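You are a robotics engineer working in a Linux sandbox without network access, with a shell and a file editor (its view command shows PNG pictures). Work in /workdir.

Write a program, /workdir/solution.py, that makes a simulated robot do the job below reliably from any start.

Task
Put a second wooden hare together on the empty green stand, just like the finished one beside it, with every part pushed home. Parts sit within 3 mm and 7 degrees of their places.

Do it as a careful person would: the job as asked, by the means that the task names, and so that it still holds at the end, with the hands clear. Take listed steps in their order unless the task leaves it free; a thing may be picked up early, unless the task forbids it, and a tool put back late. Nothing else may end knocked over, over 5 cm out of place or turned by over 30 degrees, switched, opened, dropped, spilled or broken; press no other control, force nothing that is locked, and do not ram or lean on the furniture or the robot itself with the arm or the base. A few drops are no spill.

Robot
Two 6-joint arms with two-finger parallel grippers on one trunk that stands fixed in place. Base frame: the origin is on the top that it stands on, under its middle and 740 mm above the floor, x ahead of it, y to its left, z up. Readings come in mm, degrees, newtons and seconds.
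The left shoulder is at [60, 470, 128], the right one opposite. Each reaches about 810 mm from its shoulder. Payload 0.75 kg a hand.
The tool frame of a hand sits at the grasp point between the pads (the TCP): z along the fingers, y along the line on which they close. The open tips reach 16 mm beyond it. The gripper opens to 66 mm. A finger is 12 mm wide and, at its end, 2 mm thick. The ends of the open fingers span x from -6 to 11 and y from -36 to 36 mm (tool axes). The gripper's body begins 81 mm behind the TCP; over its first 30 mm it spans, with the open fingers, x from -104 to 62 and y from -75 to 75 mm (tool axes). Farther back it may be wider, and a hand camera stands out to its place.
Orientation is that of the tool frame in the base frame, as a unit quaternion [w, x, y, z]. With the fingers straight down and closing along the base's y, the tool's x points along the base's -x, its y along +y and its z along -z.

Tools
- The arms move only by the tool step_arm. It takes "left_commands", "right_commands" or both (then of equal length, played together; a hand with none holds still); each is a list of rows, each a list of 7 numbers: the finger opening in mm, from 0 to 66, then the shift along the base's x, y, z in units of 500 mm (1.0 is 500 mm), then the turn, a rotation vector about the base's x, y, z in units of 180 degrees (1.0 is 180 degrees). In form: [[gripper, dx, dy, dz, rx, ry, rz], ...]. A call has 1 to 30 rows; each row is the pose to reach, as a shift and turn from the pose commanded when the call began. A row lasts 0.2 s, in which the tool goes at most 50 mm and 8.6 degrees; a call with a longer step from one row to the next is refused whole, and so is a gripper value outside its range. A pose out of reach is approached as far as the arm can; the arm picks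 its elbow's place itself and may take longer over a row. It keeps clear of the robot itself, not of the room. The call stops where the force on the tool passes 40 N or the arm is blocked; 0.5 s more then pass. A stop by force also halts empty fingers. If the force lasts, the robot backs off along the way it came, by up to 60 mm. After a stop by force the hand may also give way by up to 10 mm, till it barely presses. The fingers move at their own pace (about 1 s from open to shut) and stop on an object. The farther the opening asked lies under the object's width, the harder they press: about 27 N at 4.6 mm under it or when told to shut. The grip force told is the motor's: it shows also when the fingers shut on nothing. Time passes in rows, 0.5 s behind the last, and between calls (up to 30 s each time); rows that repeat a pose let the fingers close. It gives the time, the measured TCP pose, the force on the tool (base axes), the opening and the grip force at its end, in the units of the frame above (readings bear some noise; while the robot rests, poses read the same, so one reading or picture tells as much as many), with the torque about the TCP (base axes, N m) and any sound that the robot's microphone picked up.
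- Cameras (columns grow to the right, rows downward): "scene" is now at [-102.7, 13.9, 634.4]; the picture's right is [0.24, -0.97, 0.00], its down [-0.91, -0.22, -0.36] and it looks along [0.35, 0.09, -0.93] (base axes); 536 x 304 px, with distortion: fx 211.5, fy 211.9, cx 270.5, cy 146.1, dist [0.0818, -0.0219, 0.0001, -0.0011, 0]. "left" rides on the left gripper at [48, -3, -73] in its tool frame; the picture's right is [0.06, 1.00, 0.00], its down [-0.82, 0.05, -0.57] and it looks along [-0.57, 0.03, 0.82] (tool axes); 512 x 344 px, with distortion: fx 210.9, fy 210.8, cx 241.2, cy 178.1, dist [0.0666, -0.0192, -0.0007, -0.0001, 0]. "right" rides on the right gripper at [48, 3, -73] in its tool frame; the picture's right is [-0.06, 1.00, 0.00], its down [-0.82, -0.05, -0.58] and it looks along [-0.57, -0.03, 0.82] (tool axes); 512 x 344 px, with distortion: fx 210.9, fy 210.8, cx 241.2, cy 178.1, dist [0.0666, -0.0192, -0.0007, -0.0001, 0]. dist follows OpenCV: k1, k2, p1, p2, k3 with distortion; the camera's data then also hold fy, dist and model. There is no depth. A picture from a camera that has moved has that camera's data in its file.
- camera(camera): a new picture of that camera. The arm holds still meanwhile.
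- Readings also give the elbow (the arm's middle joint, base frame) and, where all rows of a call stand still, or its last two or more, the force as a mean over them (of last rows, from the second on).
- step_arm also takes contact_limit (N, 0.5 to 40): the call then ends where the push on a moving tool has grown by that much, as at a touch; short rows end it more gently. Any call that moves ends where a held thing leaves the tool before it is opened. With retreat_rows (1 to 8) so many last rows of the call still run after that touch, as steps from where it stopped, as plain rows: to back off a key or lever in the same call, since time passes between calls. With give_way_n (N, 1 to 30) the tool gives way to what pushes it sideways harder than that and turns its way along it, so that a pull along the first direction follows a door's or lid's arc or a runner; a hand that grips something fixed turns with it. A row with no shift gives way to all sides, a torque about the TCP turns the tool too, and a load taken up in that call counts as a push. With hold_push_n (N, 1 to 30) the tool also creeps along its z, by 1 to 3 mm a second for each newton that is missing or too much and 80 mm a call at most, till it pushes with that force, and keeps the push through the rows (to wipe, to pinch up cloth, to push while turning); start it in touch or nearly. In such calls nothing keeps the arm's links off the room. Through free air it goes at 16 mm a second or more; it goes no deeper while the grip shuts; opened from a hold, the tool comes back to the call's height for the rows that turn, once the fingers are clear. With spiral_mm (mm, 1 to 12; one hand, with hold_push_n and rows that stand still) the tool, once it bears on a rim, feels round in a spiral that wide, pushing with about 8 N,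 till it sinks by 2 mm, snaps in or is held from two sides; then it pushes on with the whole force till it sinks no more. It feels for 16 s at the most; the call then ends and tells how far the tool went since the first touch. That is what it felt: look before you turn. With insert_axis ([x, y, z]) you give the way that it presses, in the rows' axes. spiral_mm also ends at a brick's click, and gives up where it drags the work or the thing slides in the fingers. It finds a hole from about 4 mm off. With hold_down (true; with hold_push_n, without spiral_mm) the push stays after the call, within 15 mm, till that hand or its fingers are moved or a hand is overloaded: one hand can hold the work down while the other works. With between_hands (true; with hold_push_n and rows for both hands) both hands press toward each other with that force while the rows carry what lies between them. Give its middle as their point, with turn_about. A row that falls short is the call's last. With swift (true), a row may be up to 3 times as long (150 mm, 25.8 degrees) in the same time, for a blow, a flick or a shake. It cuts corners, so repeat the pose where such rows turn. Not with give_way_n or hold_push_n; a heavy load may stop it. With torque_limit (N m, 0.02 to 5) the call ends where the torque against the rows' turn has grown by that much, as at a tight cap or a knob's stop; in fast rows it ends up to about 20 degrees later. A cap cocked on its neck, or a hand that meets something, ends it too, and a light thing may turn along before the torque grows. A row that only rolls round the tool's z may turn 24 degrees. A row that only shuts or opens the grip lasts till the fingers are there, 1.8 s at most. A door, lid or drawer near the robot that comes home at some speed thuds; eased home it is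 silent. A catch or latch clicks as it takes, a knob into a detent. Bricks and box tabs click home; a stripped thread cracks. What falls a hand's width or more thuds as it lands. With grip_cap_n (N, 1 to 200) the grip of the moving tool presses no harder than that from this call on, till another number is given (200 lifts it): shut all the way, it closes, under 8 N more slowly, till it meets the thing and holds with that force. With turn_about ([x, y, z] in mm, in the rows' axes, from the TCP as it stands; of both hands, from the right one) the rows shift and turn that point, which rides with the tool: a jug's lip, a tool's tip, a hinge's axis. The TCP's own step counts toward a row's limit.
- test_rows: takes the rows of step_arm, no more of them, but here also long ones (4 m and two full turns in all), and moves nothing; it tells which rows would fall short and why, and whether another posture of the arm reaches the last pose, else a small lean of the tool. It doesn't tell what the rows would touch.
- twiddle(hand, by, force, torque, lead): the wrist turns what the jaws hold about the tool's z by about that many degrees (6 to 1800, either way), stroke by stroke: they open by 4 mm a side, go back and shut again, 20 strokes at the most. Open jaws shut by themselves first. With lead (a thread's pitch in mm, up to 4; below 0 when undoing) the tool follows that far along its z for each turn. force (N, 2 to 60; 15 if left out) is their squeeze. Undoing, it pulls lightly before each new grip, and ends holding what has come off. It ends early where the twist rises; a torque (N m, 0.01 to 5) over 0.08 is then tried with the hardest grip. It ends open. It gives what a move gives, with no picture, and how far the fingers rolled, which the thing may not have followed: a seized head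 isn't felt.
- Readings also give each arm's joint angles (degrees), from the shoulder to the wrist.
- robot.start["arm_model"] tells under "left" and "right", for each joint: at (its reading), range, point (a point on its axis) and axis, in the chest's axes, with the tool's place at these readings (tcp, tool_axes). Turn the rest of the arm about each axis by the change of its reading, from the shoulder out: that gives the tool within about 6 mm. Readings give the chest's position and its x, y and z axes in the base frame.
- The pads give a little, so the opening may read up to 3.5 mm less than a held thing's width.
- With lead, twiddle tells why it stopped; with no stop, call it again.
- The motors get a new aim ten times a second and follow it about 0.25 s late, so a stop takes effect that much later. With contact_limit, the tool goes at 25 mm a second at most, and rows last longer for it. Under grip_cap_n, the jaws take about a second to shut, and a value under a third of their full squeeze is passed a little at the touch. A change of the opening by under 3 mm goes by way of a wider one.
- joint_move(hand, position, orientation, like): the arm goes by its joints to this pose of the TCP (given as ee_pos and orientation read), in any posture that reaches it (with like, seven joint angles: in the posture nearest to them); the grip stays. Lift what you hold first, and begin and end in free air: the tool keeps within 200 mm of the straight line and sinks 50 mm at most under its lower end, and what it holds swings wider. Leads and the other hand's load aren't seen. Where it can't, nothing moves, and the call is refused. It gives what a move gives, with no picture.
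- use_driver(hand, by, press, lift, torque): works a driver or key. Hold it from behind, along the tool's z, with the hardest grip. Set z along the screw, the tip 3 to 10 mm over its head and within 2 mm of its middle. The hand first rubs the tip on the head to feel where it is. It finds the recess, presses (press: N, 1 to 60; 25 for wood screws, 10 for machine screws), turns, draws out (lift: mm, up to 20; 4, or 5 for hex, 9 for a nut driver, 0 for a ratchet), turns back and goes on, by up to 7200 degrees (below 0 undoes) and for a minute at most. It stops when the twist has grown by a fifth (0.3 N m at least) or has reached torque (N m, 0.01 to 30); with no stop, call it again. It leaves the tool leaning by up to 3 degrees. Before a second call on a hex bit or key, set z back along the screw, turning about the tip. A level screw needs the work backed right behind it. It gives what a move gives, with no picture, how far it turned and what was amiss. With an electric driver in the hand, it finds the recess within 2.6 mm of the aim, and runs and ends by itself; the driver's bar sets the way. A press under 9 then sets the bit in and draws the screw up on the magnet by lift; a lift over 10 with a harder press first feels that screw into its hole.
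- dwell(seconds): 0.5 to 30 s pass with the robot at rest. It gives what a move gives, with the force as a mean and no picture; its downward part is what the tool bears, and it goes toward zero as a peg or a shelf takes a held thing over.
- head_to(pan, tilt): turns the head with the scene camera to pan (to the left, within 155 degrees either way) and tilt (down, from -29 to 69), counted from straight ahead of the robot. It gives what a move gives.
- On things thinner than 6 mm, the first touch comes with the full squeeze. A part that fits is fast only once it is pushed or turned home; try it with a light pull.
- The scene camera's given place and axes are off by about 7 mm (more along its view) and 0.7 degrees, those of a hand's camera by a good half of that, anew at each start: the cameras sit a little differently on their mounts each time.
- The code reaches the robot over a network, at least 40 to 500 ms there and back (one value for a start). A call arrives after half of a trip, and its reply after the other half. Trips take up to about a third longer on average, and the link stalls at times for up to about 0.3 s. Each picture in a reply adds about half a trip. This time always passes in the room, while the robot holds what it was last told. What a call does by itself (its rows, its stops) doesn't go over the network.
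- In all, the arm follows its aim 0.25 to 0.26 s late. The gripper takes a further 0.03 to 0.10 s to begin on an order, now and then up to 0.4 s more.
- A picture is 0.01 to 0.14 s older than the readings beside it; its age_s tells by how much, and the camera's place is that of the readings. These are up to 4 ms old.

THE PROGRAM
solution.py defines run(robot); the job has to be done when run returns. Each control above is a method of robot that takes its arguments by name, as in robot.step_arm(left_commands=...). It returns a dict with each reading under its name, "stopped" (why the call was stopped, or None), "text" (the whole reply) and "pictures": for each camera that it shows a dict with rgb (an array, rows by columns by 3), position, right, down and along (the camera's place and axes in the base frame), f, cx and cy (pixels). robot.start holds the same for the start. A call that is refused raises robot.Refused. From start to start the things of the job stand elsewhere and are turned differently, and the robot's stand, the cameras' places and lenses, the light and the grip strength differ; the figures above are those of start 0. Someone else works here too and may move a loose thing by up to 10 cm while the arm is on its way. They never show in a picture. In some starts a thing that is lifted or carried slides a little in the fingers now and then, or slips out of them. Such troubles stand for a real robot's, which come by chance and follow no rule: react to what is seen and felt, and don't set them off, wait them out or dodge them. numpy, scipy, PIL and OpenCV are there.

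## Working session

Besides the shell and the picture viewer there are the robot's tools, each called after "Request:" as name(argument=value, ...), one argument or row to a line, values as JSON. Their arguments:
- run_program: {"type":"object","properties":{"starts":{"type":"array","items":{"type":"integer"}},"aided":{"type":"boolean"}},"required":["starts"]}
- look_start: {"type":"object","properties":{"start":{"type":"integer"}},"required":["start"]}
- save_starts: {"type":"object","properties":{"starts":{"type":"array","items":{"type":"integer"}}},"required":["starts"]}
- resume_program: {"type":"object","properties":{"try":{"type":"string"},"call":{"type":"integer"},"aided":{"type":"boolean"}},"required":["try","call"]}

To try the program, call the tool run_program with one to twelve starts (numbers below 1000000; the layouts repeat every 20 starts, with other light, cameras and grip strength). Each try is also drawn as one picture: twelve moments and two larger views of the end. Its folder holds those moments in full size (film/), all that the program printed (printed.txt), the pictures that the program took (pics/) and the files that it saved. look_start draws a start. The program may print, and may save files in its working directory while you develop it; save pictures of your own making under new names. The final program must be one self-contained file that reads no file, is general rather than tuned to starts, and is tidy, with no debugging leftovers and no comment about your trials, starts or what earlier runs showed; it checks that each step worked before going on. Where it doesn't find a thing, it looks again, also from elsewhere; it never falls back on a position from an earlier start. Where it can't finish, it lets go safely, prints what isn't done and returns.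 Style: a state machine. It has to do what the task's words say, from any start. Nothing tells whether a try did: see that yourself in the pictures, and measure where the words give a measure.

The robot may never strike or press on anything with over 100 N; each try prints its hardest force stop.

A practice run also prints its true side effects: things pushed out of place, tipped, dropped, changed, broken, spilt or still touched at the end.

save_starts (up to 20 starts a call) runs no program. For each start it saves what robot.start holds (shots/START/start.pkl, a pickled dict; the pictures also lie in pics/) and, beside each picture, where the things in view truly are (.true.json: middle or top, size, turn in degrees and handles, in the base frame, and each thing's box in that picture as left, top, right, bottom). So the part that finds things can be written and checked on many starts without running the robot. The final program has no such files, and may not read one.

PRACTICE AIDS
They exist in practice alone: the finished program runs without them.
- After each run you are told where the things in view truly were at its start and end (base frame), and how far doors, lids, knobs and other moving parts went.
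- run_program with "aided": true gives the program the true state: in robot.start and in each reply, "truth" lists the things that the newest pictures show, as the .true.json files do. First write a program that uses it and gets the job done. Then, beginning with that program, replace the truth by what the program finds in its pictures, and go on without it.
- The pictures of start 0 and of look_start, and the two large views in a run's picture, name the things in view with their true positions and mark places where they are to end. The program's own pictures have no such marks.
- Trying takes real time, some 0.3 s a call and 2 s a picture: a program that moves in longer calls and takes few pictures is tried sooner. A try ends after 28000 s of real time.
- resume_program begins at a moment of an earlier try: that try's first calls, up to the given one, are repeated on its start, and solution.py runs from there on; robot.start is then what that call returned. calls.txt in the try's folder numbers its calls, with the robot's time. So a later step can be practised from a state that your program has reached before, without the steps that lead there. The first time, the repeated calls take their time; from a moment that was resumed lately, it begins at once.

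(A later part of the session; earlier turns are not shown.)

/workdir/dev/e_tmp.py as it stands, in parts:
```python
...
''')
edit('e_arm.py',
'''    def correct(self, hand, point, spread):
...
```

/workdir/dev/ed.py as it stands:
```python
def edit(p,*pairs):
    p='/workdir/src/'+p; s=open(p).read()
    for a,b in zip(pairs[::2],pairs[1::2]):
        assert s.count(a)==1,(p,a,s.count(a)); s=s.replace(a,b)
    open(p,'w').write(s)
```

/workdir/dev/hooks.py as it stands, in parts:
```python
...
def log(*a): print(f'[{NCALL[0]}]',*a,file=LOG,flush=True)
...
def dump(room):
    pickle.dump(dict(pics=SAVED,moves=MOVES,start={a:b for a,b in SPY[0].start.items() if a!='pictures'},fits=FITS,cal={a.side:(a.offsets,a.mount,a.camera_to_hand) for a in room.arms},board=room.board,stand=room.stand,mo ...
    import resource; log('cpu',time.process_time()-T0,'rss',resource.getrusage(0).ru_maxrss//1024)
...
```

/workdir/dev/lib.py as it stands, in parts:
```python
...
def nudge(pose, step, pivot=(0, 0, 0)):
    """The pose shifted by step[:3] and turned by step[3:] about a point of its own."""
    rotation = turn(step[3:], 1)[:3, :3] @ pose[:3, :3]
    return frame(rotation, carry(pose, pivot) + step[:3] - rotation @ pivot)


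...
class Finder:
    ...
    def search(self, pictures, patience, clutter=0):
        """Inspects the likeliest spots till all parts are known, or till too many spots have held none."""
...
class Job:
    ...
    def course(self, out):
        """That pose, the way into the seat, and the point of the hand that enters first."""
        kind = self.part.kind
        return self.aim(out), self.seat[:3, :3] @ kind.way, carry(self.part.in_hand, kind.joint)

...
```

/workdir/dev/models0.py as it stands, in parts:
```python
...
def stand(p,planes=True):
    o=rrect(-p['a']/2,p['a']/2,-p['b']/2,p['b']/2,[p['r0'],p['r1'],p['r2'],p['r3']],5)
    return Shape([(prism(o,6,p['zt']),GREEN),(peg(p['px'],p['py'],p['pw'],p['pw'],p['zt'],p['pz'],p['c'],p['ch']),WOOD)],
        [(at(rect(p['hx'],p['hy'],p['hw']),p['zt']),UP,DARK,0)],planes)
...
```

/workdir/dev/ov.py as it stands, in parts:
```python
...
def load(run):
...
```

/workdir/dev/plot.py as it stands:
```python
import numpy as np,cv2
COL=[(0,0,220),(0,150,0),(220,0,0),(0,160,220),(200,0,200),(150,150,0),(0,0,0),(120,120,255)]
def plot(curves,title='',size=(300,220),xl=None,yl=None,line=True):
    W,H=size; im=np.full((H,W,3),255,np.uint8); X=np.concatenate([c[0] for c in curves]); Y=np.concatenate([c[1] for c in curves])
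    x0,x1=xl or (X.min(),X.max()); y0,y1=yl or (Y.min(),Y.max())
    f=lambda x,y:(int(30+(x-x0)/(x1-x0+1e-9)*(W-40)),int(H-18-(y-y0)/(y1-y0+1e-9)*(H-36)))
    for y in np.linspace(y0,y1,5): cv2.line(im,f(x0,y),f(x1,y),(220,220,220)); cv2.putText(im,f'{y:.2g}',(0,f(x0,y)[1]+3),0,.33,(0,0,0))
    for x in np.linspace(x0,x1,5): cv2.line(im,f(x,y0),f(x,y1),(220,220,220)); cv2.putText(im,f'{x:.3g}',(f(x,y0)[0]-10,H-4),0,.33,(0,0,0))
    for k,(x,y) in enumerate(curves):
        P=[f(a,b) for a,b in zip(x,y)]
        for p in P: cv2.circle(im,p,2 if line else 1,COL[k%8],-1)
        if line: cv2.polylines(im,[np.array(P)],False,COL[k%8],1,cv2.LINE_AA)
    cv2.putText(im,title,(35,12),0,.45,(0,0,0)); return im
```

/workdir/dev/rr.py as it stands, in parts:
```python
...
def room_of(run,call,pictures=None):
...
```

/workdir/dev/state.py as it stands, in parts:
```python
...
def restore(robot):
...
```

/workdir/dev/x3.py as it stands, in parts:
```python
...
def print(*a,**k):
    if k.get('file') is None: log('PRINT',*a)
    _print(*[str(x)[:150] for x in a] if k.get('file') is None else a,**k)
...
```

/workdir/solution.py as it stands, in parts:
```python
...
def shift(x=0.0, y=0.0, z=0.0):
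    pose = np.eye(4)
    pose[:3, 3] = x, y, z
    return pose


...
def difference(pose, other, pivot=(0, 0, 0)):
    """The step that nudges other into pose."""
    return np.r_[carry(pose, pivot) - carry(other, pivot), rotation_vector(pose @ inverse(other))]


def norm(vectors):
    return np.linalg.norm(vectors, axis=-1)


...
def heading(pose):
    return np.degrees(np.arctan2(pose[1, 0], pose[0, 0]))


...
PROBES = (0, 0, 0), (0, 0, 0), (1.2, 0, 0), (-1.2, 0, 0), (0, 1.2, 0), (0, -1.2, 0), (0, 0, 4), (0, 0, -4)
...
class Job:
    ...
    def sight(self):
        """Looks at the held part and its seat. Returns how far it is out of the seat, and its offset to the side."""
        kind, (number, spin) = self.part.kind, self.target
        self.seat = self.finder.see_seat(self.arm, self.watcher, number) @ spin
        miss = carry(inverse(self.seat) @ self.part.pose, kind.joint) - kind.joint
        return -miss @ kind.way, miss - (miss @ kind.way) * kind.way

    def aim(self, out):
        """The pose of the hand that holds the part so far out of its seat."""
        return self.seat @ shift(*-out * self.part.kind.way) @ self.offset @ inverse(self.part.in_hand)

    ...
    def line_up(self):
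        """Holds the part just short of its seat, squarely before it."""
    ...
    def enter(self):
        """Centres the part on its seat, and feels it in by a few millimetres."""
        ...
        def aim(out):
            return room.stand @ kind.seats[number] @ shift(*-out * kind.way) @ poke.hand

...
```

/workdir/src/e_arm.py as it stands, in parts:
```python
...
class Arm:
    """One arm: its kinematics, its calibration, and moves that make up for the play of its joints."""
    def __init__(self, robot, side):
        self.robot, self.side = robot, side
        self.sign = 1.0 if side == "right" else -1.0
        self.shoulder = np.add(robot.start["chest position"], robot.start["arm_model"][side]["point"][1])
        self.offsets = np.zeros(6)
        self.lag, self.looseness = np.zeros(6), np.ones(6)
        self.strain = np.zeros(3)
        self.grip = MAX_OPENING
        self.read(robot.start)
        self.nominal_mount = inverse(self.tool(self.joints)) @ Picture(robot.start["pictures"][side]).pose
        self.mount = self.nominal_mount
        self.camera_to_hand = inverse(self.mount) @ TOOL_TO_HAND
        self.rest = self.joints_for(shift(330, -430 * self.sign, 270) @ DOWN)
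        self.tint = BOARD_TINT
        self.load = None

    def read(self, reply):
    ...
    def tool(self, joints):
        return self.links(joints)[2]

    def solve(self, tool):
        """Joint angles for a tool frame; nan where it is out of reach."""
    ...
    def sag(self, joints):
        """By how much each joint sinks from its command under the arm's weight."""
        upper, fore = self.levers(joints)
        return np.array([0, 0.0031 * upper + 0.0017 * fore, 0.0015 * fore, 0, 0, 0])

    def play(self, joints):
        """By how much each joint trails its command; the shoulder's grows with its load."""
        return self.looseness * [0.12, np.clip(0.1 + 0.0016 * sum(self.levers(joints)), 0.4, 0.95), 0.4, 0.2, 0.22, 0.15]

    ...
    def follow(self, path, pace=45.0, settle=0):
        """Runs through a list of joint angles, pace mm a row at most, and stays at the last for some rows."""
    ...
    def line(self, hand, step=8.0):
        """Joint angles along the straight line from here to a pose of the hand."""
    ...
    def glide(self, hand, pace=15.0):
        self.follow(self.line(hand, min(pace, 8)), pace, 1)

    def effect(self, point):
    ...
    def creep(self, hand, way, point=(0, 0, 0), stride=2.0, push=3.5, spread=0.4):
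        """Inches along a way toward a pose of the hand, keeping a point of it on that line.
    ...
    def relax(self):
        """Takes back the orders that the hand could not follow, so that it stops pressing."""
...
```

```bash
cd /workdir/dev; rm e_tmp.py; python - <<'EOF'
from ed import edit
edit('e_arm.py','''        self.follow(self.line(hand, min(pace, 8)), pace, 1)
''','''        self.strain = np.zeros(3)
        self.follow(self.line(hand, min(pace, 8)), pace, 1)
''')
EOF
cat >> hooks.py <<'EOF'
_thread=Arm.thread
def thread(self,hand,way,point,depth,push):
    f=self.follow; line=[]
    def g(path,*a,**k):
        b=self.joints; f(path,*a,**k); d=difference(self.hand,hand,point); s=d[:3]-(d[:3]@way)*way
        line.append(f"{''.join(str(i+1) for i in range(6) if abs(path[0][i]-b[i])>1e-3)}:{-d[:3]@way:.1f}/{norm(s):.1f}/F{-self.force@way:.0f}")
    self.follow=g
    try: _thread(self,hand,way,point,depth,push)
    finally: del self.follow
    log('   thread',depth,' '.join(line),f'strain {norm(self.strain):.1f}')
Arm.thread=thread
EOF
cat > x6.py <<'EOF'
def run(robot):
    job=restore(robot); arm,kind=job.arm,job.part.kind; rng=np.random.default_rng(1); res=[]
    try:
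        job.sight()
        for trial in range(10):
            job.probes=iter(PROBES); n=NCALL[0]; job.setbacks=[0]
            s=job.line_up()
            if s!=job.enter: print('no line up'); break
            s=job.enter(); ok=s==job.push_home
            res.append(f"{'Y' if ok else 'n'}{NCALL[0]-n}")
            if ok:
                arm.relax(); out,_=job.sight(); way=job.course(0)[1]
                arm.creep(shift(*-(kind.travel+7-out)*way)@arm.hand,-way,stride=4,push=9)
            job.offset=shift(*rng.normal(0,2,2)); arm.glide(job.aim(kind.travel+20),8); job.sight()
        print(res,job.room.stand[:2,3],heading(job.room.stand))
    except Exception: log(traceback.format_exc()); print('EXC',traceback.format_exc()[-300:])
    finally:
        for d in SAVED: d['tint']=job.room.arms[d['side']=='right'].tint
        dump(job.room)
EOF
python build.py hooks.py state.py x6.py; python -c "
import ast;ast.parse(open('/workdir/solution.py').read())"
```

```text
(no output)
```

Request:
resume_program(
  try="020_start38",
  call=464,
  aided=true,
)

```text
start 38: the program ran to its end; ended at 1193 s after 295 calls; force stops 0; side effects: wh collar is still touched; picture: runs/023_start38/film.png
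truly, at the start (base frame, mm): hare feet middle [102.0, -155.0, 5.0], turned 133.0 degrees; hare body middle [332.0, 263.0, 48.0], turned 1.0 degrees; hare arm middle [323.0, -202.0, 26.0], turned 61.0 degrees; hare arm middle [367.0, 161.0, 11.0], turned 29.0 degrees; bow collar middle [344.0, -142.0, 9.0], turned -119.0 degrees; hare head middle [369.0, -34.0, 17.0], turned 85.0 degrees; hare ear middle [200.0, 178.0, 39.0], turned 90.0 degrees; hare ear middle [200.0, 230.0, 39.0], turned 90.0 degrees; peg egg middle [422.0, 170.0, 13.0], turned 74.0 degrees; hare stand middle [240.0, 70.0, 27.0], turned 90.0 degrees; project board middle [245.0, 70.0, 10.0], turned 90.0 degrees; finished wooden hare middle [240.0, 332.0, 98.0], turned 90.0 degrees
truly, at the end (base frame, mm): hare feet middle [246.0, 69.0, 27.0], turned 90.0 degrees; hare body middle [226.0, 69.0, 73.0], turned 90.0 degrees; hare arm middle [230.0, 47.0, 62.0], turned -90.0 degrees; hare arm middle [230.0, 91.0, 62.0], turned 90.0 degrees; bow collar middle [231.0, 72.0, 139.0], turned 89.0 degrees; hare head middle [369.0, -34.0, 17.0], turned 85.0 degrees; hare ear middle [200.0, 178.0, 39.0], turned 90.0 degrees; hare ear middle [200.0, 230.0, 39.0], turned 90.0 degrees; peg egg middle [260.0, 108.0, 33.0], turned 1.0 degrees; hare stand middle [240.0, 69.0, 27.0], turned 90.0 degrees; project board middle [245.0, 70.0, 10.0], turned 90.0 degrees; finished wooden hare middle [240.0, 332.0, 98.0], turned 90.0 degrees
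['Y21', 'n26', 'n25', 'Y21', 'n24', 'Y16', 'n26', 'Y18', 'n31', 'Y20'] [245.08  68.64] -0.1519083568166265
```

```bash
cd /workdir/runs/023_start38; grep -E "thread|sight out|== (line_up)" log.txt | sed 's/  */ /g' | cut -c1-250
```

```text
[10] thread -3 2:9.1/1.7/F-2 236:7.2/0.9/F-4 2346:5.9/0.9/F-2 2456:4.6/0.9/F-1 2456:1.2/0.4/F-2 strain 0.8
[21] thread 4.5 56:1.3/0.9/F-0 456:-0.6/0.8/F5 2:-0.6/0.8/F4 2346:-0.7/0.9/F3 2346:-0.4/1.2/F-4 2:-0.5/0.8/F-0 2:-0.5/0.4/F3 2:-1.0/0.7/F1 2:-3.7/0.3/F3 strain 1.9
[41] thread -3 1256:5.5/2.2/F2 125:1.5/2.1/F-1 456:1.0/1.2/F2 346:0.7/1.5/F1 456:-0.1/1.6/F-0 strain 0.0
[49] thread 4.5 2:-0.6/1.6/F2 2:-0.7/1.6/F1 456:-0.5/1.5/F4 346:-0.6/1.4/F5 346:-0.6/1.4/F8 2:-0.6/1.9/F9 strain 4.0
[55] thread 4.5 456:-0.2/1.0/F11 45:-0.2/0.8/F9 45:-0.2/0.8/F7 2:-0.2/0.6/F7 strain 5.5
[69] thread -3 2346:5.9/1.1/F1 2456:1.4/1.3/F-1 56:1.0/1.0/F1 3:0.2/0.3/F3 strain 0.0
[77] thread 4.5 2:-0.3/0.7/F3 36:-0.4/0.7/F4 36:-0.4/0.7/F6 36:-0.3/0.2/F1 2:-0.5/0.6/F10 2:-0.6/0.8/F13 strain 4.3
[83] thread 4.5 456:0.3/1.4/F9 456:0.4/1.6/F7 56:0.2/0.3/F5 2:0.1/0.3/F7 strain 5.7
[98] thread -3 23456:6.8/1.8/F1 1256:4.2/0.2/F2 2:3.9/0.7/F1 346:0.5/0.5/F-2 56:0.0/1.1/F0 strain 0.4
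[104] thread 4.5 2:0.2/0.6/F1 346:0.1/0.3/F3 2:0.1/0.3/F3 2:0.1/0.3/F4 strain 4.9
[109] thread 4.5 45:-3.5/3.4/F-0 2:-3.7/3.2/F1 2:-7.3/3.4/F3 strain 1.0
[128] thread -3 2456:4.9/1.6/F1 2456:4.5/0.9/F1 24:1.7/0.9/F1 36:-0.0/1.5/F9 strain 0.2
[137] thread 4.5 2:0.1/1.3/F0 56:0.3/0.3/F2 2:0.4/0.5/F4 56:0.3/0.3/F3 2:0.2/0.8/F5 36:0.1/0.6/F3 2:0.0/1.0/F12 strain 6.1
[141] thread 4.5 456:0.2/2.7/F4 2456:-0.1/0.1/F5 strain 6.1
[153] thread -3 12356:4.8/1.0/F1 2356:3.3/0.2/F1 strain 0.0
[162] thread 4.5 2346:4.1/0.5/F1 25:1.0/0.5/F0 5:0.7/0.5/F1 5:-0.8/1.1/F-1 2:-1.0/1.2/F-0 2:-2.6/1.0/F-0 2:-5.2/0.7/F1 strain 0.1
[181] thread -3 1256:7.9/2.1/F2 125:2.2/2.1/F-1 15:2.2/0.5/F-2 strain 0.0
[191] thread 4.5 346:0.8/0.9/F2 34:0.4/0.8/F2 34:0.3/0.8/F5 2:0.2/0.7/F5 2:0.1/0.9/F9 346:0.2/0.5/F7 346:0.1/0.7/F3 2:0.1/0.6/F6 strain 4.4
[197] thread 4.5 45:-0.3/1.0/F5 56:-0.3/0.5/F7 34:-0.6/1.3/F11 2:-0.6/1.5/F9 strain 5.9
[211] thread -3 23456:6.2/1.9/F1 2456:0.8/1.2/F2 156:0.5/1.3/F-0 156:0.7/0.3/F2 strain 0.0
[220] thread 4.5 56:0.1/0.9/F6 2:-0.1/1.6/F1 2:-1.0/1.9/F3 2:-3.2/3.2/F-1 2:-3.3/3.1/F0 2:-3.4/2.3/F2 2:-8.6/3.1/F-1 strain 1.0
[244] thread -3 256:1.0/3.6/F-1 125:1.0/0.8/F-0 36:0.8/1.8/F2 156:0.6/1.7/F9 156:0.8/0.8/F5 56:1.0/1.1/F2 56:0.7/1.3/F6 45:0.7/0.9/F6 56:0.8/0.3/F7 strain 0.0
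[251] thread 4.5 2:-0.4/0.6/F7 2:-0.2/1.4/F4 2456:-0.1/1.5/F2 346:-0.1/1.2/F3 34:-0.4/1.4/F11 strain 3.0
[258] thread 4.5 45:0.1/1.7/F8 456:0.3/1.6/F5 45:-0.1/0.6/F5 2:-0.1/0.3/F5 2:-0.0/0.8/F11 strain 6.1
[275] thread -3 2346:8.3/1.2/F1 1256:3.7/1.5/F-0 156:3.4/0.9/F0 156:2.2/1.0/F-1 45:2.2/1.5/F0 34:0.1/1.8/F1 strain 0.0
[284] thread 4.5 2:-0.0/1.9/F2 2:0.1/2.3/F5 45:-0.5/1.6/F7 46:-0.6/1.6/F1 156:-1.1/1.5/F1 2:-1.1/1.4/F1 2:-5.1/1.3/F-2 strain 1.5
```

```bash
cd /workdir/dev; cat mv.py; python mv.py 023_start38 29 110 | cut -c1-190
```

```text
"""python mv.py RUN from to : commands and readings"""
from lib import *
import pickle,sys,glob
np.set_printoptions(suppress=True,linewidth=220,precision=2)
D=pickle.load(open(f'/workdir/runs/{sys.argv[1]}/dump.pkl','rb')); a,b=map(int,sys.argv[2:4]); last={}
for n,k,r in D['moves']:
    side='left' if 'left_commands' in k else 'right'; rows=np.array(k[side+'_commands']); p=np.array(r[side+'_ee_pos']); q=np.delete(r[side+'_joint angles'],2)
    if a<=n<=b: print(n,side[0],len(rows),f'g{rows[-1,0]:.0f}','cmd',rows[-1,1:4]*500,rows[-1,4:]*180,'moved',p-last.get(side,(p,q))[0],'dq',q-last.get(side,(p,q))[1],'F',np.array(r[side+'_force']),f"w{r[side+'_gripper_width']:.1f}",'z',p[2],r['stopped'] or '')
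    last[side]=p,q
29 r 1 g0 cmd [-0.02 -0.11  3.98] [ 0.05 -0.02  0.02] moved [ 0.1 -0.1  5.2] dq [ 0.   0.  -1.1  0.   0.9 -0.2] F [-1.3 -6.5 -2.4] w28.8 z 136.7 
30 r 1 g0 cmd [0.37 2.88 2.81] [ 0.7  -0.08  0.09] moved [1.  2.2 5.5] dq [ 0.   0.  -1.   0.   0.3  0. ] F [-2.5 -8.6 -2.7] w28.8 z 142.2 
31 r 5 g0 cmd [-0.45  2.64 27.23] [ 3.09 -2.78 -0.1 ] moved [-0.4  4.1  9.2] dq [ 0.8 -0.3 -0.9 -2.  -0.3  0.8] F [ 1.1  4.2 -0.9] w28.8 z 151.4 
34 r 4 g0 cmd [  0.69  -8.33 -17.51] [-0.78  1.36 -1.02] moved [ -1.2  -5.5 -11.6] dq [-0.4 -1.9  5.4  1.  -3.4  1. ] F [ 2.9 10.3  1.1] w28.8 z 139.8 
37 r 1 g0 cmd [  1.4    0.78 -18.98] [-1.95  0.37  0.66] moved [ 0.2 -0.5 -2.3] dq [ 0.  -0.1  0.7 -0.1 -0.5 -0.4] F [1.5 2.6 1.7] w28.8 z 137.5 
38 r 1 g0 cmd [ 1.22  1.76 -1.91] [ 0.34 -0.09  0.02] moved [ 1.2 -0.2 -4. ] dq [-0.1  0.4  0.   0.   0.  -0.1] F [-0.6 -4.1 -0.8] w28.8 z 133.5 
39 r 1 g0 cmd [0.04 1.96 0.15] [ 0.65  0.01 -0.35] moved [ 0.8  2.8 -0.6] dq [ 0.   0.   0.2  0.  -1.   0.3] F [0.8 1.3 2.2] w28.8 z 132.9 
40 r 1 g0 cmd [-0.68 -0.7  -1.55] [-0.31  0.17  0.45] moved [ 0.5  0.  -0.3] dq [-0.1  0.1  0.   0.3 -0.1 -0.1] F [ 0.3 -0.4  1.1] w28.8 z 132.6 
41 r 1 g0 cmd [-1.51 -2.32 -0.48] [-0.71  0.43  0.13] moved [-0.5 -2.2 -0.7] dq [ 0.   0.   0.   0.   0.6 -0.6] F [-1.2 -5.9  0. ] w28.8 z 131.9 
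44 r 1 g0 cmd [ 0.    0.02 -1.46] [-0.15  0.04 -0.  ] moved [ 0.  -0.1  0. ] dq [0.  0.  0.  0.  0.1 0. ] F [-0.6 -0.3  1.9] w28.8 z 131.9 
45 r 1 g0 cmd [ 0.    0.02 -1.46] [-0.15  0.04  0.  ] moved [ 0.   0.1 -0.1] dq [ 0.   0.  -0.1  0.   0.  -0.1] F [-1.8 -5.5  1.1] w28.8 z 131.8 
46 r 1 g0 cmd [-0.84  2.37 -0.01] [ 0.94  0.33 -1.2 ] moved [0.2 1.3 0.2] dq [-0.2  0.   0.   0.4 -0.4  1.3] F [-0.7 -2.8  4.5] w28.8 z 132.0 
47 r 1 g0 cmd [-1.23 -0.33 -1.28] [-0.2   0.33  0.47] moved [0.  0.1 0. ] dq [-0.1  0.   0.   0.3  0.  -0.5] F [-2.1 -5.8  5.2] w28.8 z 132.0 
48 r 1 g0 cmd [-1.17 -0.41 -1.37] [-0.04  0.38 -0.46] moved [-0.1  0.1  0. ] dq [0.  0.  0.  0.1 0.  0.4] F [1.2 0.6 7.8] w28.8 z 132.0 
49 r 1 g0 cmd [ 0.    0.02 -1.47] [-0.15  0.04  0.  ] moved [ 0.   0.8 -0.1] dq [ 0.   0.   0.   0.  -0.2  0.1] F [1.3 2.3 9.4] w28.8 z 131.9 
52 r 1 g0 cmd [-1.67 -3.76 -0.6 ] [-1.21  0.44  0.6 ] moved [-0.9 -1.8 -0.3] dq [ 0.   0.   0.   0.2  0.5 -0.6] F [ 2.5  5.9 11.1] w28.8 z 131.6 
53 r 1 g0 cmd [-0.15  2.2   0.13] [0.63 0.04 0.1 ] moved [-0.1  0.1  0. ] dq [ 0.   0.   0.   0.1 -0.1  0. ] F [1.1 4.5 8.9] w28.8 z 131.6 
54 r 1 g0 cmd [-0.4   0.59 -0.03] [0.17 0.12 0.03] moved [0. 0. 0.] dq [0. 0. 0. 0. 0. 0.] F [-1.5 -3.6  6.6] w28.8 z 131.6 
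55 r 1 g0 cmd [ 0.    0.02 -1.47] [-0.15  0.04 -0.  ] moved [-0.1  0.1  0. ] dq [0. 0. 0. 0. 0. 0.] F [-0.5 -1.3  6.6] w28.8 z 131.6 
58 r 1 g0 cmd [0.1  0.01 5.48] [0. 0. 0.] moved [-0.2 -0.3  0.1] dq [ 0.   0.2 -0.4  0.1  0.6  0. ] F [-1.2 -6.4  3.1] w28.8 z 131.7 
59 r 4 g0 cmd [ 0.58  1.42 19.63] [ 0.58 -0.14 -0.01] moved [-2.3  0.5 12.6] dq [ 0.   0.7 -3.8  0.8  3.4 -0.7] F [-1.8 -8.4 -2.2] w28.8 z 144.3 
60 r 4 g0 cmd [ 0.98 -5.19 18.54] [ 1.89 -2.43 -0.84] moved [ 2.8 -2.6  7.2] dq [ 0.3 -2.   2.5 -2.1 -1.6  1.1] F [2.1 9.6 1.5] w28.8 z 151.5 
63 r 5 g0 cmd [ -0.44   3.31 -27.91] [-1.73 -0.18 -0.01] moved [ -1.3   2.6 -11. ] dq [ 0.3  0.6  1.2 -0.3 -1.7  0.9] F [0.4 0.4 2.4] w28.8 z 140.5 
66 r 1 g0 cmd [ 0.17 -0.68 -3.29] [-0.42  0.01 -0.09] moved [-0.1 -0.7 -3.4] dq [ 0.1  0.2  0.2 -0.5  0.   0.1] F [ 0.2 -0.5  0.9] w28.8 z 137.1 
67 r 1 g0 cmd [ 0.35  0.99 -2.01] [ 0.06 -0.05 -0.  ] moved [ 0.3 -0.2 -4.4] dq [0.1 0.5 0.  0.  0.  0. ] F [-1.4 -3.9 -1.1] w28.8 z 132.7 
68 r 1 g0 cmd [0.25 1.16 0.13] [ 0.35 -0.07 -0.04] moved [ 0.2  2.1 -0.5] dq [ 0.   0.   0.   0.  -0.6  0.1] F [0.9 2.7 1.2] w28.8 z 132.2 
69 r 1 g0 cmd [-0.18 -0.75 -1.34] [-0.23  0.05  0.  ] moved [ 0.  -0.7 -0.8] dq [ 0.1 -0.1  0.5 -0.2 -0.2  0.2] F [-0.7 -1.2  3. ] w28.8 z 131.4 
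72 r 1 g0 cmd [ 0.    0.02 -1.47] [-0.15  0.03  0.  ] moved [-0.2  0.   0.1] dq [ 0.   0.   0.   0.   0.  -0.1] F [1.4 3.2 2.8] w28.8 z 131.5 
73 r 1 g0 cmd [-0.12 -0.53 -0.94] [-0.15  0.04 -0.04] moved [ 0.   0.  -0.1] dq [0. 0. 0. 0. 0. 0.] F [0.4 1.8 4.4] w28.8 z 131.4 
74 r 1 g0 cmd [-0.12 -0.54 -0.95] [-0.15  0.04 -0.04] moved [0. 0. 0.] dq [0. 0. 0. 0. 0. 0.] F [0.6 3.5 5.7] w28.8 z 131.4 
75 r 1 g0 cmd [-0.12 -0.54 -0.95] [-0.15  0.04 -0.04] moved [-0.2 -0.8  0.1] dq [0.  0.  0.  0.  0.2 0. ] F [-0.3 -4.7  1.3] w28.8 z 131.5 
76 r 1 g0 cmd [ 0.    0.02 -1.47] [-0.15  0.03  0.  ] moved [ 0.1  0.7 -0.2] dq [ 0.   0.   0.  -0.1 -0.2  0. ] F [ 2.1  5.3 10.1] w28.8 z 131.3 
77 r 1 g0 cmd [ 0.    0.02 -1.47] [-0.15  0.03 -0.  ] moved [ 0.   0.2 -0.1] dq [ 0.  -0.2  0.4  0.  -0.4  0. ] F [ 0.4  5.2 12.7] w28.8 z 131.2 
80 r 1 g0 cmd [-0.29 -3.63 -0.31] [-0.96  0.12 -0.48] moved [-0.5 -2.   0.3] dq [ 0.   0.   0.  -0.1  0.6  0. ] F [0.5 2.9 8.6] w28.8 z 131.5 
81 r 1 g0 cmd [0.82 2.7  0.35] [ 0.79 -0.24  0.  ] moved [ 0.3 -0.3  0.1] dq [ 0.  -0.1  0.  -0.1  0.   0.2] F [0.8 2.5 7. ] w28.8 z 131.6 
82 r 1 g0 cmd [0.32 1.49 0.17] [ 0.43 -0.1   0.05] moved [ 0.3  1.3 -0.2] dq [ 0.   0.   0.   0.  -0.3  0.4] F [-0.4  3.   5.3] w28.8 z 131.4 
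83 r 1 g0 cmd [ 0.    0.02 -1.47] [-0.15  0.03 -0.  ] moved [-0.2  0.5 -0.1] dq [ 0.   0.1  0.1  0.  -0.1  0. ] F [-0.1  1.3  7.5] w28.8 z 131.3 
86 r 1 g0 cmd [ 0.13 -0.01  5.7 ] [0. 0. 0.] moved [-0.1 -0.9  0.1] dq [ 0.1  0.1 -0.3 -0.1  0.5  0. ] F [-1.4 -6.5  1.5] w28.8 z 131.4 
87 r 4 g0 cmd [ 0.63  1.39 19.61] [ 0.52 -0.14  0.23] moved [-0.1  1.2 14.6] dq [ 0.   1.  -4.6  0.3  3.8 -1.1] F [-2.8 -8.3 -2.1] w28.8 z 146.0 
88 r 4 g0 cmd [ 3.25 -2.82 16.54] [2.49 1.01 0.18] moved [ 3.5 -1.2  4.2] dq [-1.1 -1.2  1.   1.7 -1.1 -0.7] F [2.3 9.8 2.4] w28.8 z 150.2 
91 r 3 g0 cmd [-3.54  0.13 -9.66] [-0.26 -1.22 -0.29] moved [-3.5 -0.5 -9.5] dq [ 0.7 -0.5  2.9 -0.9 -2.   0.9] F [ 2.3 11.5  1.2] w28.8 z 140.7 
94 r 1 g0 cmd [ 0.52  0.21 -2.33] [ 0.56 -0.26 -0.11] moved [ 1.7  0.2 -2.3] dq [ 0.  -0.2  0.9 -0.4 -1.   0.8] F [ 3.8 10.8  1.2] w28.8 z 138.4 
95 r 1 g0 cmd [ -1.13   2.03 -18.88] [-1.79  0.34  0.79] moved [-1.4  1.3 -2.6] dq [ 0.2 -0.1  0.7 -0.1 -1.  -0.4] F [0.1 2.9 2.2] w28.8 z 135.8 
96 r 1 g0 cmd [ 0.01  0.03 -1.47] [-0.15  0.03 -0.  ] moved [-0.3  0.4 -0.3] dq [ 0.   0.   0.   0.  -0.1  0. ] F [-0.6 -0.8  0.7] w28.8 z 135.5 
97 r 1 g0 cmd [ 0.37 -0.41 -0.44] [-0.   -0.06 -0.53] moved [ 0.2 -0.9 -3.4] dq [ 0.   0.3  0.2 -0.2  0.1  0.4] F [-1.5 -5.8 -1.5] w28.8 z 132.1 
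98 r 1 g0 cmd [0.1  0.47 0.06] [ 0.03 -0.06  0.45] moved [-0.7 -0.1 -0.4] dq [ 0.   0.   0.   0.2  0.  -0.3] F [ 0.  -3.   0.4] w28.8 z 131.7 
101 r 1 g0 cmd [ 0.    0.02 -1.47] [-0.15  0.03  0.  ] moved [ 0.5  0.4 -0.3] dq [ 0.1  0.   0.  -0.2 -0.1  0. ] F [-0.9 -2.6  0.7] w28.8 z 131.4 
102 r 1 g0 cmd [ 0.31 -0.42 -0.49] [-0.01 -0.05 -0.49] moved [ 0.  -0.3 -0.1] dq [ 0.   0.1  0.  -0.1  0.1  0.1] F [0.6 2.1 3.1] w28.8 z 131.3 
103 r 1 g0 cmd [ 0.    0.02 -1.47] [-0.15  0.03  0.  ] moved [0. 0. 0.] dq [0.  0.  0.  0.  0.  0.2] F [-0.5 -4.7  3.2] w28.8 z 131.3 
104 r 1 g0 cmd [ 0.    0.02 -1.47] [-0.15  0.03 -0.  ] moved [0. 0. 0.] dq [0. 0. 0. 0. 0. 0.] F [-0.6 -1.9  4.2] w28.8 z 131.3 
107 r 1 g0 cmd [-0.11 -3.25 -0.26] [-0.92  0.05 -0.19] moved [-0.3 -3.2 -3.2] dq [ 0.   0.3 -0.1 -0.1  1.  -0.2] F [-0.2 -3.1 -0.4] w28.8 z 128.1 
108 r 1 g0 cmd [ 0.    0.01 -1.46] [-0.15  0.03  0.  ] moved [ 0.   0.1 -0.2] dq [ 0.   0.   0.   0.  -0.1  0. ] F [-0.2  1.7  1.5] w28.8 z 127.9 
109 r 1 g0 cmd [ 0.    0.01 -1.46] [-0.15  0.03 -0.  ] moved [ 0.  -0.1 -3.6] dq [ 0.   0.1  0.7  0.  -0.5  0. ] F [-0.1  3.1  2.8] w28.8 z 124.3 
```

```bash
cd /workdir/dev; head -c 1500 lag1.py; echo; echo ------; head -c 1200 lag4.py; echo; echo -----; head -c 1500 jm3.py; echo ----; grep -n "moment" *.py | cut -c1-120 | head; python - <<'EOF'
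import pickle
D=pickle.load(open('/workdir/runs/023_start38/dump.pkl','rb'))
print(D['moves'][30][2])
EOF
```

```text
from lib import *
import pickle,sys,glob
np.set_printoptions(suppress=True,linewidth=220,precision=2)
def series(run):
    D=pickle.load(open(f'/workdir/runs/{run}/dump.pkl','rb'))
    class R: start=dict(D['start'],pictures=pickle.load(open('/workdir/shots/0/start.pkl','rb'))['pictures'])
    out={}
    for side in ('left','right'):
        a=Arm(R,side); cmd=a.tool(a.joints); rows=[]; qc0=a.joints
        for n,k,r in D['moves']:
            if side+'_commands' not in k: continue
            row=np.array(k[side+'_commands']); q0=a.joints; a.read(r)
            cmds=[nudge(cmd,np.r_[w[1:4]*500,w[4:]*180]) for w in row]; cmd=cmds[-1]
            if r['stopped']: cmd=a.tool(a.joints)
            qs=np.array([qc0]+[a.solve(c) for c in cmds]); qc0=a.solve(cmd)
            elbow,wrist,tool=a.links(a.joints); rad=lambda T:(T[:2,3]-a.shoulder[:2])@unit(wrist[:2,3]-a.shoulder[:2])
            rows.append(dict(n=n,q=a.joints,dq=a.joints-q0,e=qc0-a.joints,qs=qs,rows=len(row),F=a.force,r=(rad(elbow),rad(wrist),rad(tool)),stopped=r['stopped'],tool=tool,play=a.play()))
        out[side]=rows
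    return out
if __name__=='__main__':
    ims=[]
    for run in sys.argv[1:]:
      S=series(run)
      for side in S:
        R=[r for r in S[side] if abs(r['F'][2])<4]; row=[]
        for j,xf,(x0,x1) in ((1,lambda r:r['r'][1],(100,620)),(2,lambda r:r['r'][1]-r['r'][0],(100,320)),(0,lambda r:r['q'][0],(-20,125)),(4,lambda r:r['r'][2]-r['r'][1],(-200,200))):
            im=np.full((220,380,3),255,
------
from lag3 import *
for run in ('019_start29','019_start39'):
  D=pickle.load(open(f'/workdir/runs/{run}/dump.pkl','rb')); M={n:r for n,k,r in D['moves']}
  for side in ('left','right'):
    a,U=series(run,side); U=[r for r in U if abs(r['F'][2])<3.5]
    JF=[];JM=[]
    for r in U:
        J=np.array([difference(a.tool(r['q']+.1*e),r['T'])/.1 for e in np.eye(6)]); J[:,:3]*=57.3/1000
        JF.append(-J[:,:3]@M[r['n']][side+'_force']); JM.append(-J[:,3:]@M[r['n']][side+'_moment'])
    JF,JM=np.array(JF),np.array(JM); dq=np.array([r['dq'] for r in U]); line=f'{run[-2:]} {side[0]}'
    for j in (0,1,2,4):
        m=np.abs(dq[:,j])>.2; s=np.sign(dq[m,j]); A=np.c_[JF[m,j],JM[m,j],np.ones(m.sum())]; c=np.linalg.lstsq(A,s,rcond=None)[0]
        line+=f' | q{j+1} c{c[:2]} acc {np.mean(np.sign(A@c)==s):.2f}'
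        if j==1: A=np.c_[JF[m],JM[m],np.ones(m.sum())]; c=np.linalg.lstsq(A,s,rcond=None)[0]; line+=f' all {np.mean(np.sign(A@c)==s):.2f}'
    print(line, np.std([M[r['n']][side+'_moment'] for r in U],0))

-----
from jm1 import *
from plot import plot
def torques(run,side):
    D=pickle.load(open(f'/workdir/runs/{run}/dump.pkl','rb')); a,n,C,Q,R,L,F,W=series(run)[side]; reps={m[0]:m[2] for m in D['moves']}; T=[np.zeros(6)]
    for k,q in zip(n[1:],Q[1:]):
        J=np.array([difference(a.tool(q+.01*e),a.tool(q))/.01 for e in np.eye(6)]); J[:,:3]*=180/np.pi/1000
        T.append(-J@np.r_[reps[k][side+'_force'],reps[k][side+'_moment']])
    return a,n,C,Q,R,L,np.array(T)
if __name__=='__main__':
  ims=[]
  for s,side in ((15,'left'),(15,'right'),(14,'right')):
    a,n,C,Q,R,L,T=torques(f'017_start{s}',side); seg=np.cumsum(L>40); dq=np.diff(Q,axis=0,prepend=Q[:1])
    G=[np.where(seg==g)[0] for g in np.unique(seg) if (seg==g).sum()>15]
    for j in range(6): ims.append(plot([((C-Q)[I,j],T[I,j]) for I in G],f'{s} {side} q{j+1} tau vs r',(330,200),line=False))
    for j in range(6): ims.append(plot([(dq[I,j].clip(-1,1),T[I,j]) for I in G],f'tau vs dq',(330,200),line=False))
  sheet(ims,6)
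----
an5.py:17:        A.append(qc-q); B.append(jac(h,q).T@np.r_[o[h+'_force'],o[h+'_moment']])
jm3.py:7:        T.append(-J@np.r_[reps[k][side+'_force'],reps[k][side+'_moment']])
lag3.py:13:        tau=-J@np.r_[r[side+'_force'],r[side+'_moment']]
lag4.py:9:        JF.append(-J[:,:3]@M[r['n']][side+'_force']); JM.append(-J[:,3:]@M[r['n']][side+'_moment'])
lag4.py:15:    print(line, np.std([M[r['n']][side+'_moment'] for r in U],0))
{'stopped': None, 'time': 923.2, 'left_ee_pos': [277.8, 153.1, 179.8], 'left_orientation': [0.228, 0.75, 0.444, -0.434], 'left_force': [0.3, -0.3, -0.7], 'left_moment': [0.01, -0.01, 0.0], 'left_gripper_width': 66.0, 'left_gripper_force': 0.2, 'left_joint angles': [29.2, 5.1, 0.0, 112.3, 60.7, 78.1, -112.0], 'left_elbow': [135.1, 428.0, 422.0], 'right_ee_pos': [228.7, 64.9, 132.0], 'right_orientation': [-0.019, 0.984, 0.15, 0.099], 'right_force': [-2.1, -5.8, 5.2], 'right_moment': [-0.06, -0.1, -0.06], 'right_gripper_width': 28.8, 'right_gripper_force': 33.0, 'right_joint angles': [75.9, 39.7, 0.0, 49.0, -9.7, 84.8, -121.1], 'right_elbow': [118.0, -240.1, 321.2], "right joints allow a turn about the tool's z of": [290.0, -50.0], 'chest position': [-0.0, 0.1, 127.9], 'chest axes': [[1.0, 0.0, 0.0001], [0.0, 1.0, 0.0], [-0.0001, 0.0, 1.0]], 'head pan, tilt': [0.1, 68.1]}
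```

```bash
cd /workdir/dev; export OMP_NUM_THREADS=1; cat > lag5.py <<'EOF'
from rr import *
import re
def series(run):
    D,room=room_of(run,0); out=[]
    loose=[[float(v) for v in m.split(',')] for m in re.findall(r'array\(\[(.*?)\]\)',re.search(r' loose (\[array.*)',open(f'/workdir/runs/{run}/log.txt').read())[1])]
    for a,l in zip(room.arms,loose):
        side=a.side; a.looseness[1:3]=l; a.read(a.robot.start); rows=[]; cmd=a.tool(a.joints); qc=a.joints
        for n,k,r in D['moves']:
            if side+'_commands' not in k: continue
            row=np.array(k[side+'_commands']); q0=a.joints; F0=a.force; a.read(r)
            cm=[nudge(cmd,np.r_[w[1:4]*500,w[4:]*180]) for w in row]; qs=np.array([qc]+[a.solve(c) for c in cm]); cmd=cm[-1]; qc=qs[-1]
            d=np.diff(qs,axis=0); last=np.array([next((np.sign(v) for v in d[::-1,j] if abs(v)>.03),0) for j in range(6)])
            if r['stopped'] or np.isnan(qc).any() or np.abs(qc-a.joints).max()>4: cmd=a.tool(a.joints); qc=a.joints
            rows.append(dict(n=n,dc=qs[-1]-qs[0]+a.sag(a.joints)-a.sag(q0),dq=a.joints-q0,last=last,rows=len(row),free=max(abs(a.force[2]),abs(F0[2]))<3.3 and not r['stopped'],play=a.play(a.joints),q=a.joints,e=qc-a.joints+a.sag(a.joints),grip=row[0,0]))
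        out.append(rows)
    return out
if __name__=='__main__':
    S=[s for n in (21,23,25,26,28,30,36,38) for s in series(f'020_start{n}')]
    pickle.dump(S,open('lag5.pkl','wb'))
EOF
python lag5.py; cat > lag6.py <<'EOF'
import pickle,numpy as np
np.set_printoptions(suppress=True,linewidth=200,precision=3)
S=pickle.load(open('lag5.pkl','rb'))
def test(update,pf=1.,soft=0):
    E=[];K=[]
    for rows in S:
        lag=np.zeros(6)
        for r in rows:
            p=r['play']*pf
            if not np.isfinite(r['dc']).all(): lag=np.zeros(6); continue
            if r['rows']==1 and np.abs(r['dc']).max()<3.5:
                x=lag+r['dc']; pred=x-np.clip(x,-p,p)
                if r['free'] and np.abs(r['dc']).max()>.02: E.append(r['dq']-pred); K.append(np.where(np.abs(r['dc'])<.03,0,np.where(r['dc']*lag>0,1,2)))
                lag=update(lag,r['dc'],r['dq'],p)
            else: lag=np.where(r['last']!=0,r['last']*p,lag)
    E,K=np.array(E),np.array(K)
    return np.array([[np.sqrt(np.mean(E[K[:,j]==k,j]**2)) for j in range(6)] for k in range(3)]),np.sqrt((E**2).mean(0)),[(K==k).sum(0) for k in range(3)]
A=lambda lag,dc,dq,p: np.where(np.abs(dc)>.03,np.sign(dc)*p,lag)
B=lambda lag,dc,dq,p: np.clip(lag+dc-dq,-p,p)
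def C(w,edge,thr):
    def u(lag,dc,dq,p):
        t=lag+dc-dq; g=w*np.minimum(np.abs(dq)/thr,1)
        return np.clip((1-g)*t+g*np.sign(dq)*edge*p,-p,p)
    return u
r=test(A); print('A',r[1],'\n',r[0],r[2])
print('B',test(B)[1])
for pf in (.8,1,1.2):
  print('A',pf,test(A,pf)[1])
  for w in (.3,.6,1):
    print('C',pf,w,test(C(w,1,.2),pf)[1],test(C(w,.8,.2),pf)[1])
EOF
python lag6.py
```

```text
A [0.079 0.132 0.229 0.226 0.257 0.285] 
 [[0.058 0.091 0.168 0.14  0.219 0.168]
 [0.108 0.153 0.255 0.266 0.273 0.301]
 [0.1   0.287 0.283 0.34  0.248 0.325]] [array([1280,  933,  682,  973,  572,  432]), array([ 639,  992, 1247,  755, 1278,  948]), array([ 43,  37,  33, 234, 112, 582])]
B [0.082 0.133 0.248 0.222 0.265 0.287]
A 0.8 [0.079 0.131 0.229 0.224 0.257 0.287]
C 0.8 0.3 [0.081 0.132 0.227 0.221 0.254 0.29 ] [0.081 0.136 0.23  0.221 0.255 0.29 ]
C 0.8 0.6 [0.08  0.13  0.226 0.22  0.251 0.285] [0.08  0.137 0.228 0.22  0.251 0.286]
C 0.8 1 [0.079 0.133 0.235 0.229 0.258 0.291] [0.079 0.142 0.236 0.228 0.258 0.292]
A 1 [0.079 0.132 0.229 0.226 0.257 0.285]
C 1 0.3 [0.08  0.128 0.227 0.218 0.253 0.283] [0.08  0.134 0.231 0.218 0.254 0.284]
C 1 0.6 [0.078 0.128 0.228 0.218 0.249 0.28 ] [0.078 0.137 0.232 0.219 0.25  0.28 ]
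C 1 1 [0.078 0.133 0.237 0.231 0.259 0.291] [0.078 0.144 0.239 0.23  0.258 0.291]
A 1.2 [0.078 0.139 0.23  0.23  0.259 0.288]
C 1.2 0.3 [0.078 0.131 0.228 0.218 0.252 0.279] [0.079 0.137 0.234 0.218 0.254 0.28 ]
C 1.2 0.6 [0.077 0.132 0.231 0.22  0.249 0.277] [0.077 0.143 0.236 0.22  0.25  0.277]
C 1.2 1 [0.077 0.136 0.239 0.236 0.261 0.295] [0.078 0.152 0.243 0.233 0.26  0.293]
```

```bash
cd /workdir/dev; cat > lag7.py <<'EOF'
import pickle,numpy as np
np.set_printoptions(suppress=True,linewidth=200,precision=2)
S=pickle.load(open('lag5.pkl','rb'))
E=[];L=[];DC=[];Q=[];PE=[];N=[]
for rows in S:
    lag=np.zeros(6); pe=np.zeros(6); prev=0
    for r in rows:
        p=r['play']
        if not np.isfinite(r['dc']).all(): lag=np.zeros(6); continue
        if r['rows']==1 and np.abs(r['dc']).max()<3.5:
            x=lag+r['dc']; pred=x-np.clip(x,-p,p)
            if r['free'] and np.abs(r['dc']).max()>.02: E.append(r['dq']-pred); L.append(lag); DC.append(r['dc']); Q.append(r['q']); PE.append(pe); N.append(prev)
            pe=r['dq']-pred; lag=np.where(np.abs(r['dc'])>.03,np.sign(r['dc'])*p,lag); prev=1
        else: lag=np.where(r['last']!=0,r['last']*p,lag); pe=np.zeros(6); prev=0
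E,L,DC,Q,PE,N=map(np.array,(E,L,DC,Q,PE,N))
print(np.corrcoef(E.T))
for j in range(6):
    m=(np.abs(DC[:,j])<.03)&(N==1); v=E[m,j]*np.sign(L[m,j]); print(j+1,'idle',m.sum(),np.percentile(v,[2,10,25,50,75,90,98]),'autocorr',np.corrcoef(E[N==1,j],PE[N==1,j])[0,1].round(2))
    m=(np.abs(DC[:,j])>.03)&(N==1); v=E[m,j]*np.sign(DC[m,j]); print('   moved',m.sum(),np.percentile(v,[2,10,25,50,75,90,98]))
size=np.abs(DC).max(1)
for a,b in ((0,.2),(.2,.4),(.4,.7),(.7,1.2),(1.2,4)):
    m=(size>a)&(size<=b)&(N==1); print(a,b,m.sum(),np.sqrt((E[m]**2).mean(0)))
for a,b in ((0,60),(60,80),(80,100),(100,180)):
    m=(Q[:,2]>a)&(Q[:,2]<=b)&(N==1); print('q3',a,b,m.sum(),np.sqrt((E[m]**2).mean(0)))
EOF
python lag7.py
```

```text
[[ 1.    0.   -0.03 -0.41 -0.05  0.39]
 [ 0.    1.   -0.49 -0.02  0.43 -0.  ]
 [-0.03 -0.49  1.    0.09 -0.69 -0.05]
 [-0.41 -0.02  0.09  1.   -0.08 -0.71]
 [-0.05  0.43 -0.69 -0.08  1.    0.05]
 [ 0.39 -0.   -0.05 -0.71  0.05  1.  ]]
1 idle 1172 [-0.07 -0.04 -0.02  0.01  0.04  0.08  0.16] autocorr -0.15
   moved 565 [-0.21 -0.13 -0.08 -0.04  0.03  0.09  0.19]
2 idle 862 [-0.1  -0.05 -0.01  0.03  0.07  0.13  0.22] autocorr -0.13
   moved 875 [-0.32 -0.21 -0.12 -0.03  0.07  0.17  0.34]
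3 idle 607 [-0.22 -0.1  -0.03  0.03  0.11  0.22  0.45] autocorr -0.14
   moved 1130 [-0.56 -0.32 -0.18 -0.03  0.11  0.28  0.55]
4 idle 900 [-0.24 -0.1  -0.03  0.01  0.09  0.18  0.38] autocorr -0.27
   moved 837 [-0.56 -0.28 -0.15 -0.01  0.14  0.33  0.74]
5 idle 537 [-0.33 -0.16 -0.06  0.05  0.17  0.33  0.54] autocorr -0.21
   moved 1200 [-0.54 -0.34 -0.2  -0.02  0.15  0.34  0.55]
6 idle 411 [-0.33 -0.11 -0.04  0.01  0.09  0.23  0.4 ] autocorr -0.32
   moved 1326 [-0.6  -0.28 -0.14  0.    0.18  0.38  0.82]
0 0.2 152 [0.05 0.12 0.22 0.12 0.22 0.17]
0.2 0.4 420 [0.06 0.13 0.21 0.17 0.22 0.21]
0.4 0.7 605 [0.07 0.12 0.24 0.21 0.27 0.26]
0.7 1.2 400 [0.09 0.12 0.21 0.26 0.27 0.35]
1.2 4 160 [0.12 0.18 0.22 0.29 0.25 0.39]
q3 0 60 448 [0.05 0.15 0.32 0.14 0.3  0.19]
q3 60 80 332 [0.06 0.11 0.22 0.12 0.25 0.17]
q3 80 100 503 [0.07 0.12 0.19 0.17 0.22 0.23]
q3 100 180 454 [0.11 0.13 0.14 0.34 0.23 0.43]
```

```bash
cd /workdir/dev; export OMP_NUM_THREADS=1; cat > lag8.py <<'EOF'
from rr import *
X_=[];C=[];Pn=[];PC=[];ID=[]
for n in (21,23,25,26,28,30,36,38):
    D,room=room_of(f'020_start{n}',0)
    for a in room.arms:
        side=a.side; a.read(a.robot.start); pdc=np.zeros(6); pres=None; pc=np.zeros(6); pdq=np.zeros(6)
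        for k,kw,r in D['moves']:
            if side+'_commands' not in kw: continue
            row=np.array(kw[side+'_commands']); q0=a.joints; F0=a.force; a.read(r); c=np.r_[row[-1,1:4]*500,row[-1,4:]*180]
            dc=a.solve(nudge(a.tool(q0),c))-q0; dq=a.joints-q0; res=difference(a.tool(a.joints),a.tool(q0))-c
            ok=len(row)==1 and np.abs(dc).max()<2 and max(abs(a.force[2]),abs(F0[2]))<3.3 and np.all((dc*pdq>0)|(np.abs(dc)<.03)) and np.abs(dc).max()>.05
            if ok: X_.append(res); C.append(c); Pn.append(pres if pres is not None else np.full(6,np.nan)); PC.append(pc); ID.append(n)
            pres=res if ok else None; pdq=dq; pc=c
X_,C,Pn,PC,ID=map(np.array,(X_,C,Pn,PC,ID)); print(len(X_),'mean',X_.mean(0),'sd',X_.std(0),'mad',1.48*np.median(np.abs(X_),0))
print(np.corrcoef(X_.T))
m=np.isfinite(Pn[:,0]); print('autocorr',m.sum(),[np.corrcoef(X_[m,j],Pn[m,j])[0,1].round(2) for j in range(6)])
for n in np.unique(ID): print(n,(ID==n).sum(),X_[ID==n].std(0))
print('vs cmd',[np.corrcoef(X_[:,j],C[:,j])[0,1].round(2) for j in range(6)])
for j in range(6):
    hs=np.geomspace(.3,5,3000) if j<3 else np.geomspace(.05,2,3000)
    cc=[np.corrcoef(X_[:,j],np.round(C[:,j]/h)*h-C[:,j])[0,1] for h in hs]; print(j,hs[np.argmax(cc)].round(3),np.max(cc).round(2))
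EOF
python lag8.py
```

```text
756 mean [ 0.02 -0.    0.16 -0.   -0.01 -0.  ] sd [0.55 0.63 1.09 0.2  0.15 0.18] mad [0.42 0.54 0.91 0.17 0.12 0.14]
[[ 1.   -0.01  0.17 -0.04 -0.37  0.05]
 [-0.01  1.   -0.08  0.65  0.03  0.06]
 [ 0.17 -0.08  1.   -0.08 -0.15 -0.1 ]
 [-0.04  0.65 -0.08  1.    0.03  0.05]
 [-0.37  0.03 -0.15  0.03  1.   -0.07]
 [ 0.05  0.06 -0.1   0.05 -0.07  1.  ]]
autocorr 273 [np.float64(-0.04), np.float64(-0.14), np.float64(0.01), np.float64(-0.07), np.float64(-0.29), np.float64(-0.17)]
21 91 [0.64 0.71 1.15 0.23 0.15 0.19]
23 84 [0.52 0.6  0.8  0.18 0.16 0.16]
25 79 [0.63 0.61 1.07 0.19 0.15 0.17]
26 57 [0.48 0.61 1.05 0.19 0.12 0.17]
28 84 [0.51 0.5  0.91 0.16 0.14 0.2 ]
30 106 [0.5  0.6  0.87 0.2  0.16 0.18]
36 114 [0.62 0.65 1.09 0.21 0.16 0.21]
38 141 [0.44 0.64 1.37 0.2  0.13 0.17]
vs cmd [np.float64(-0.35), np.float64(-0.21), np.float64(-0.19), np.float64(-0.19), np.float64(-0.2), np.float64(-0.09)]
0 4.857 0.32
1 4.311 0.2
2 0.455 0.19
3 1.865 0.17
4 1.983 0.13
5 1.543 0.09
```

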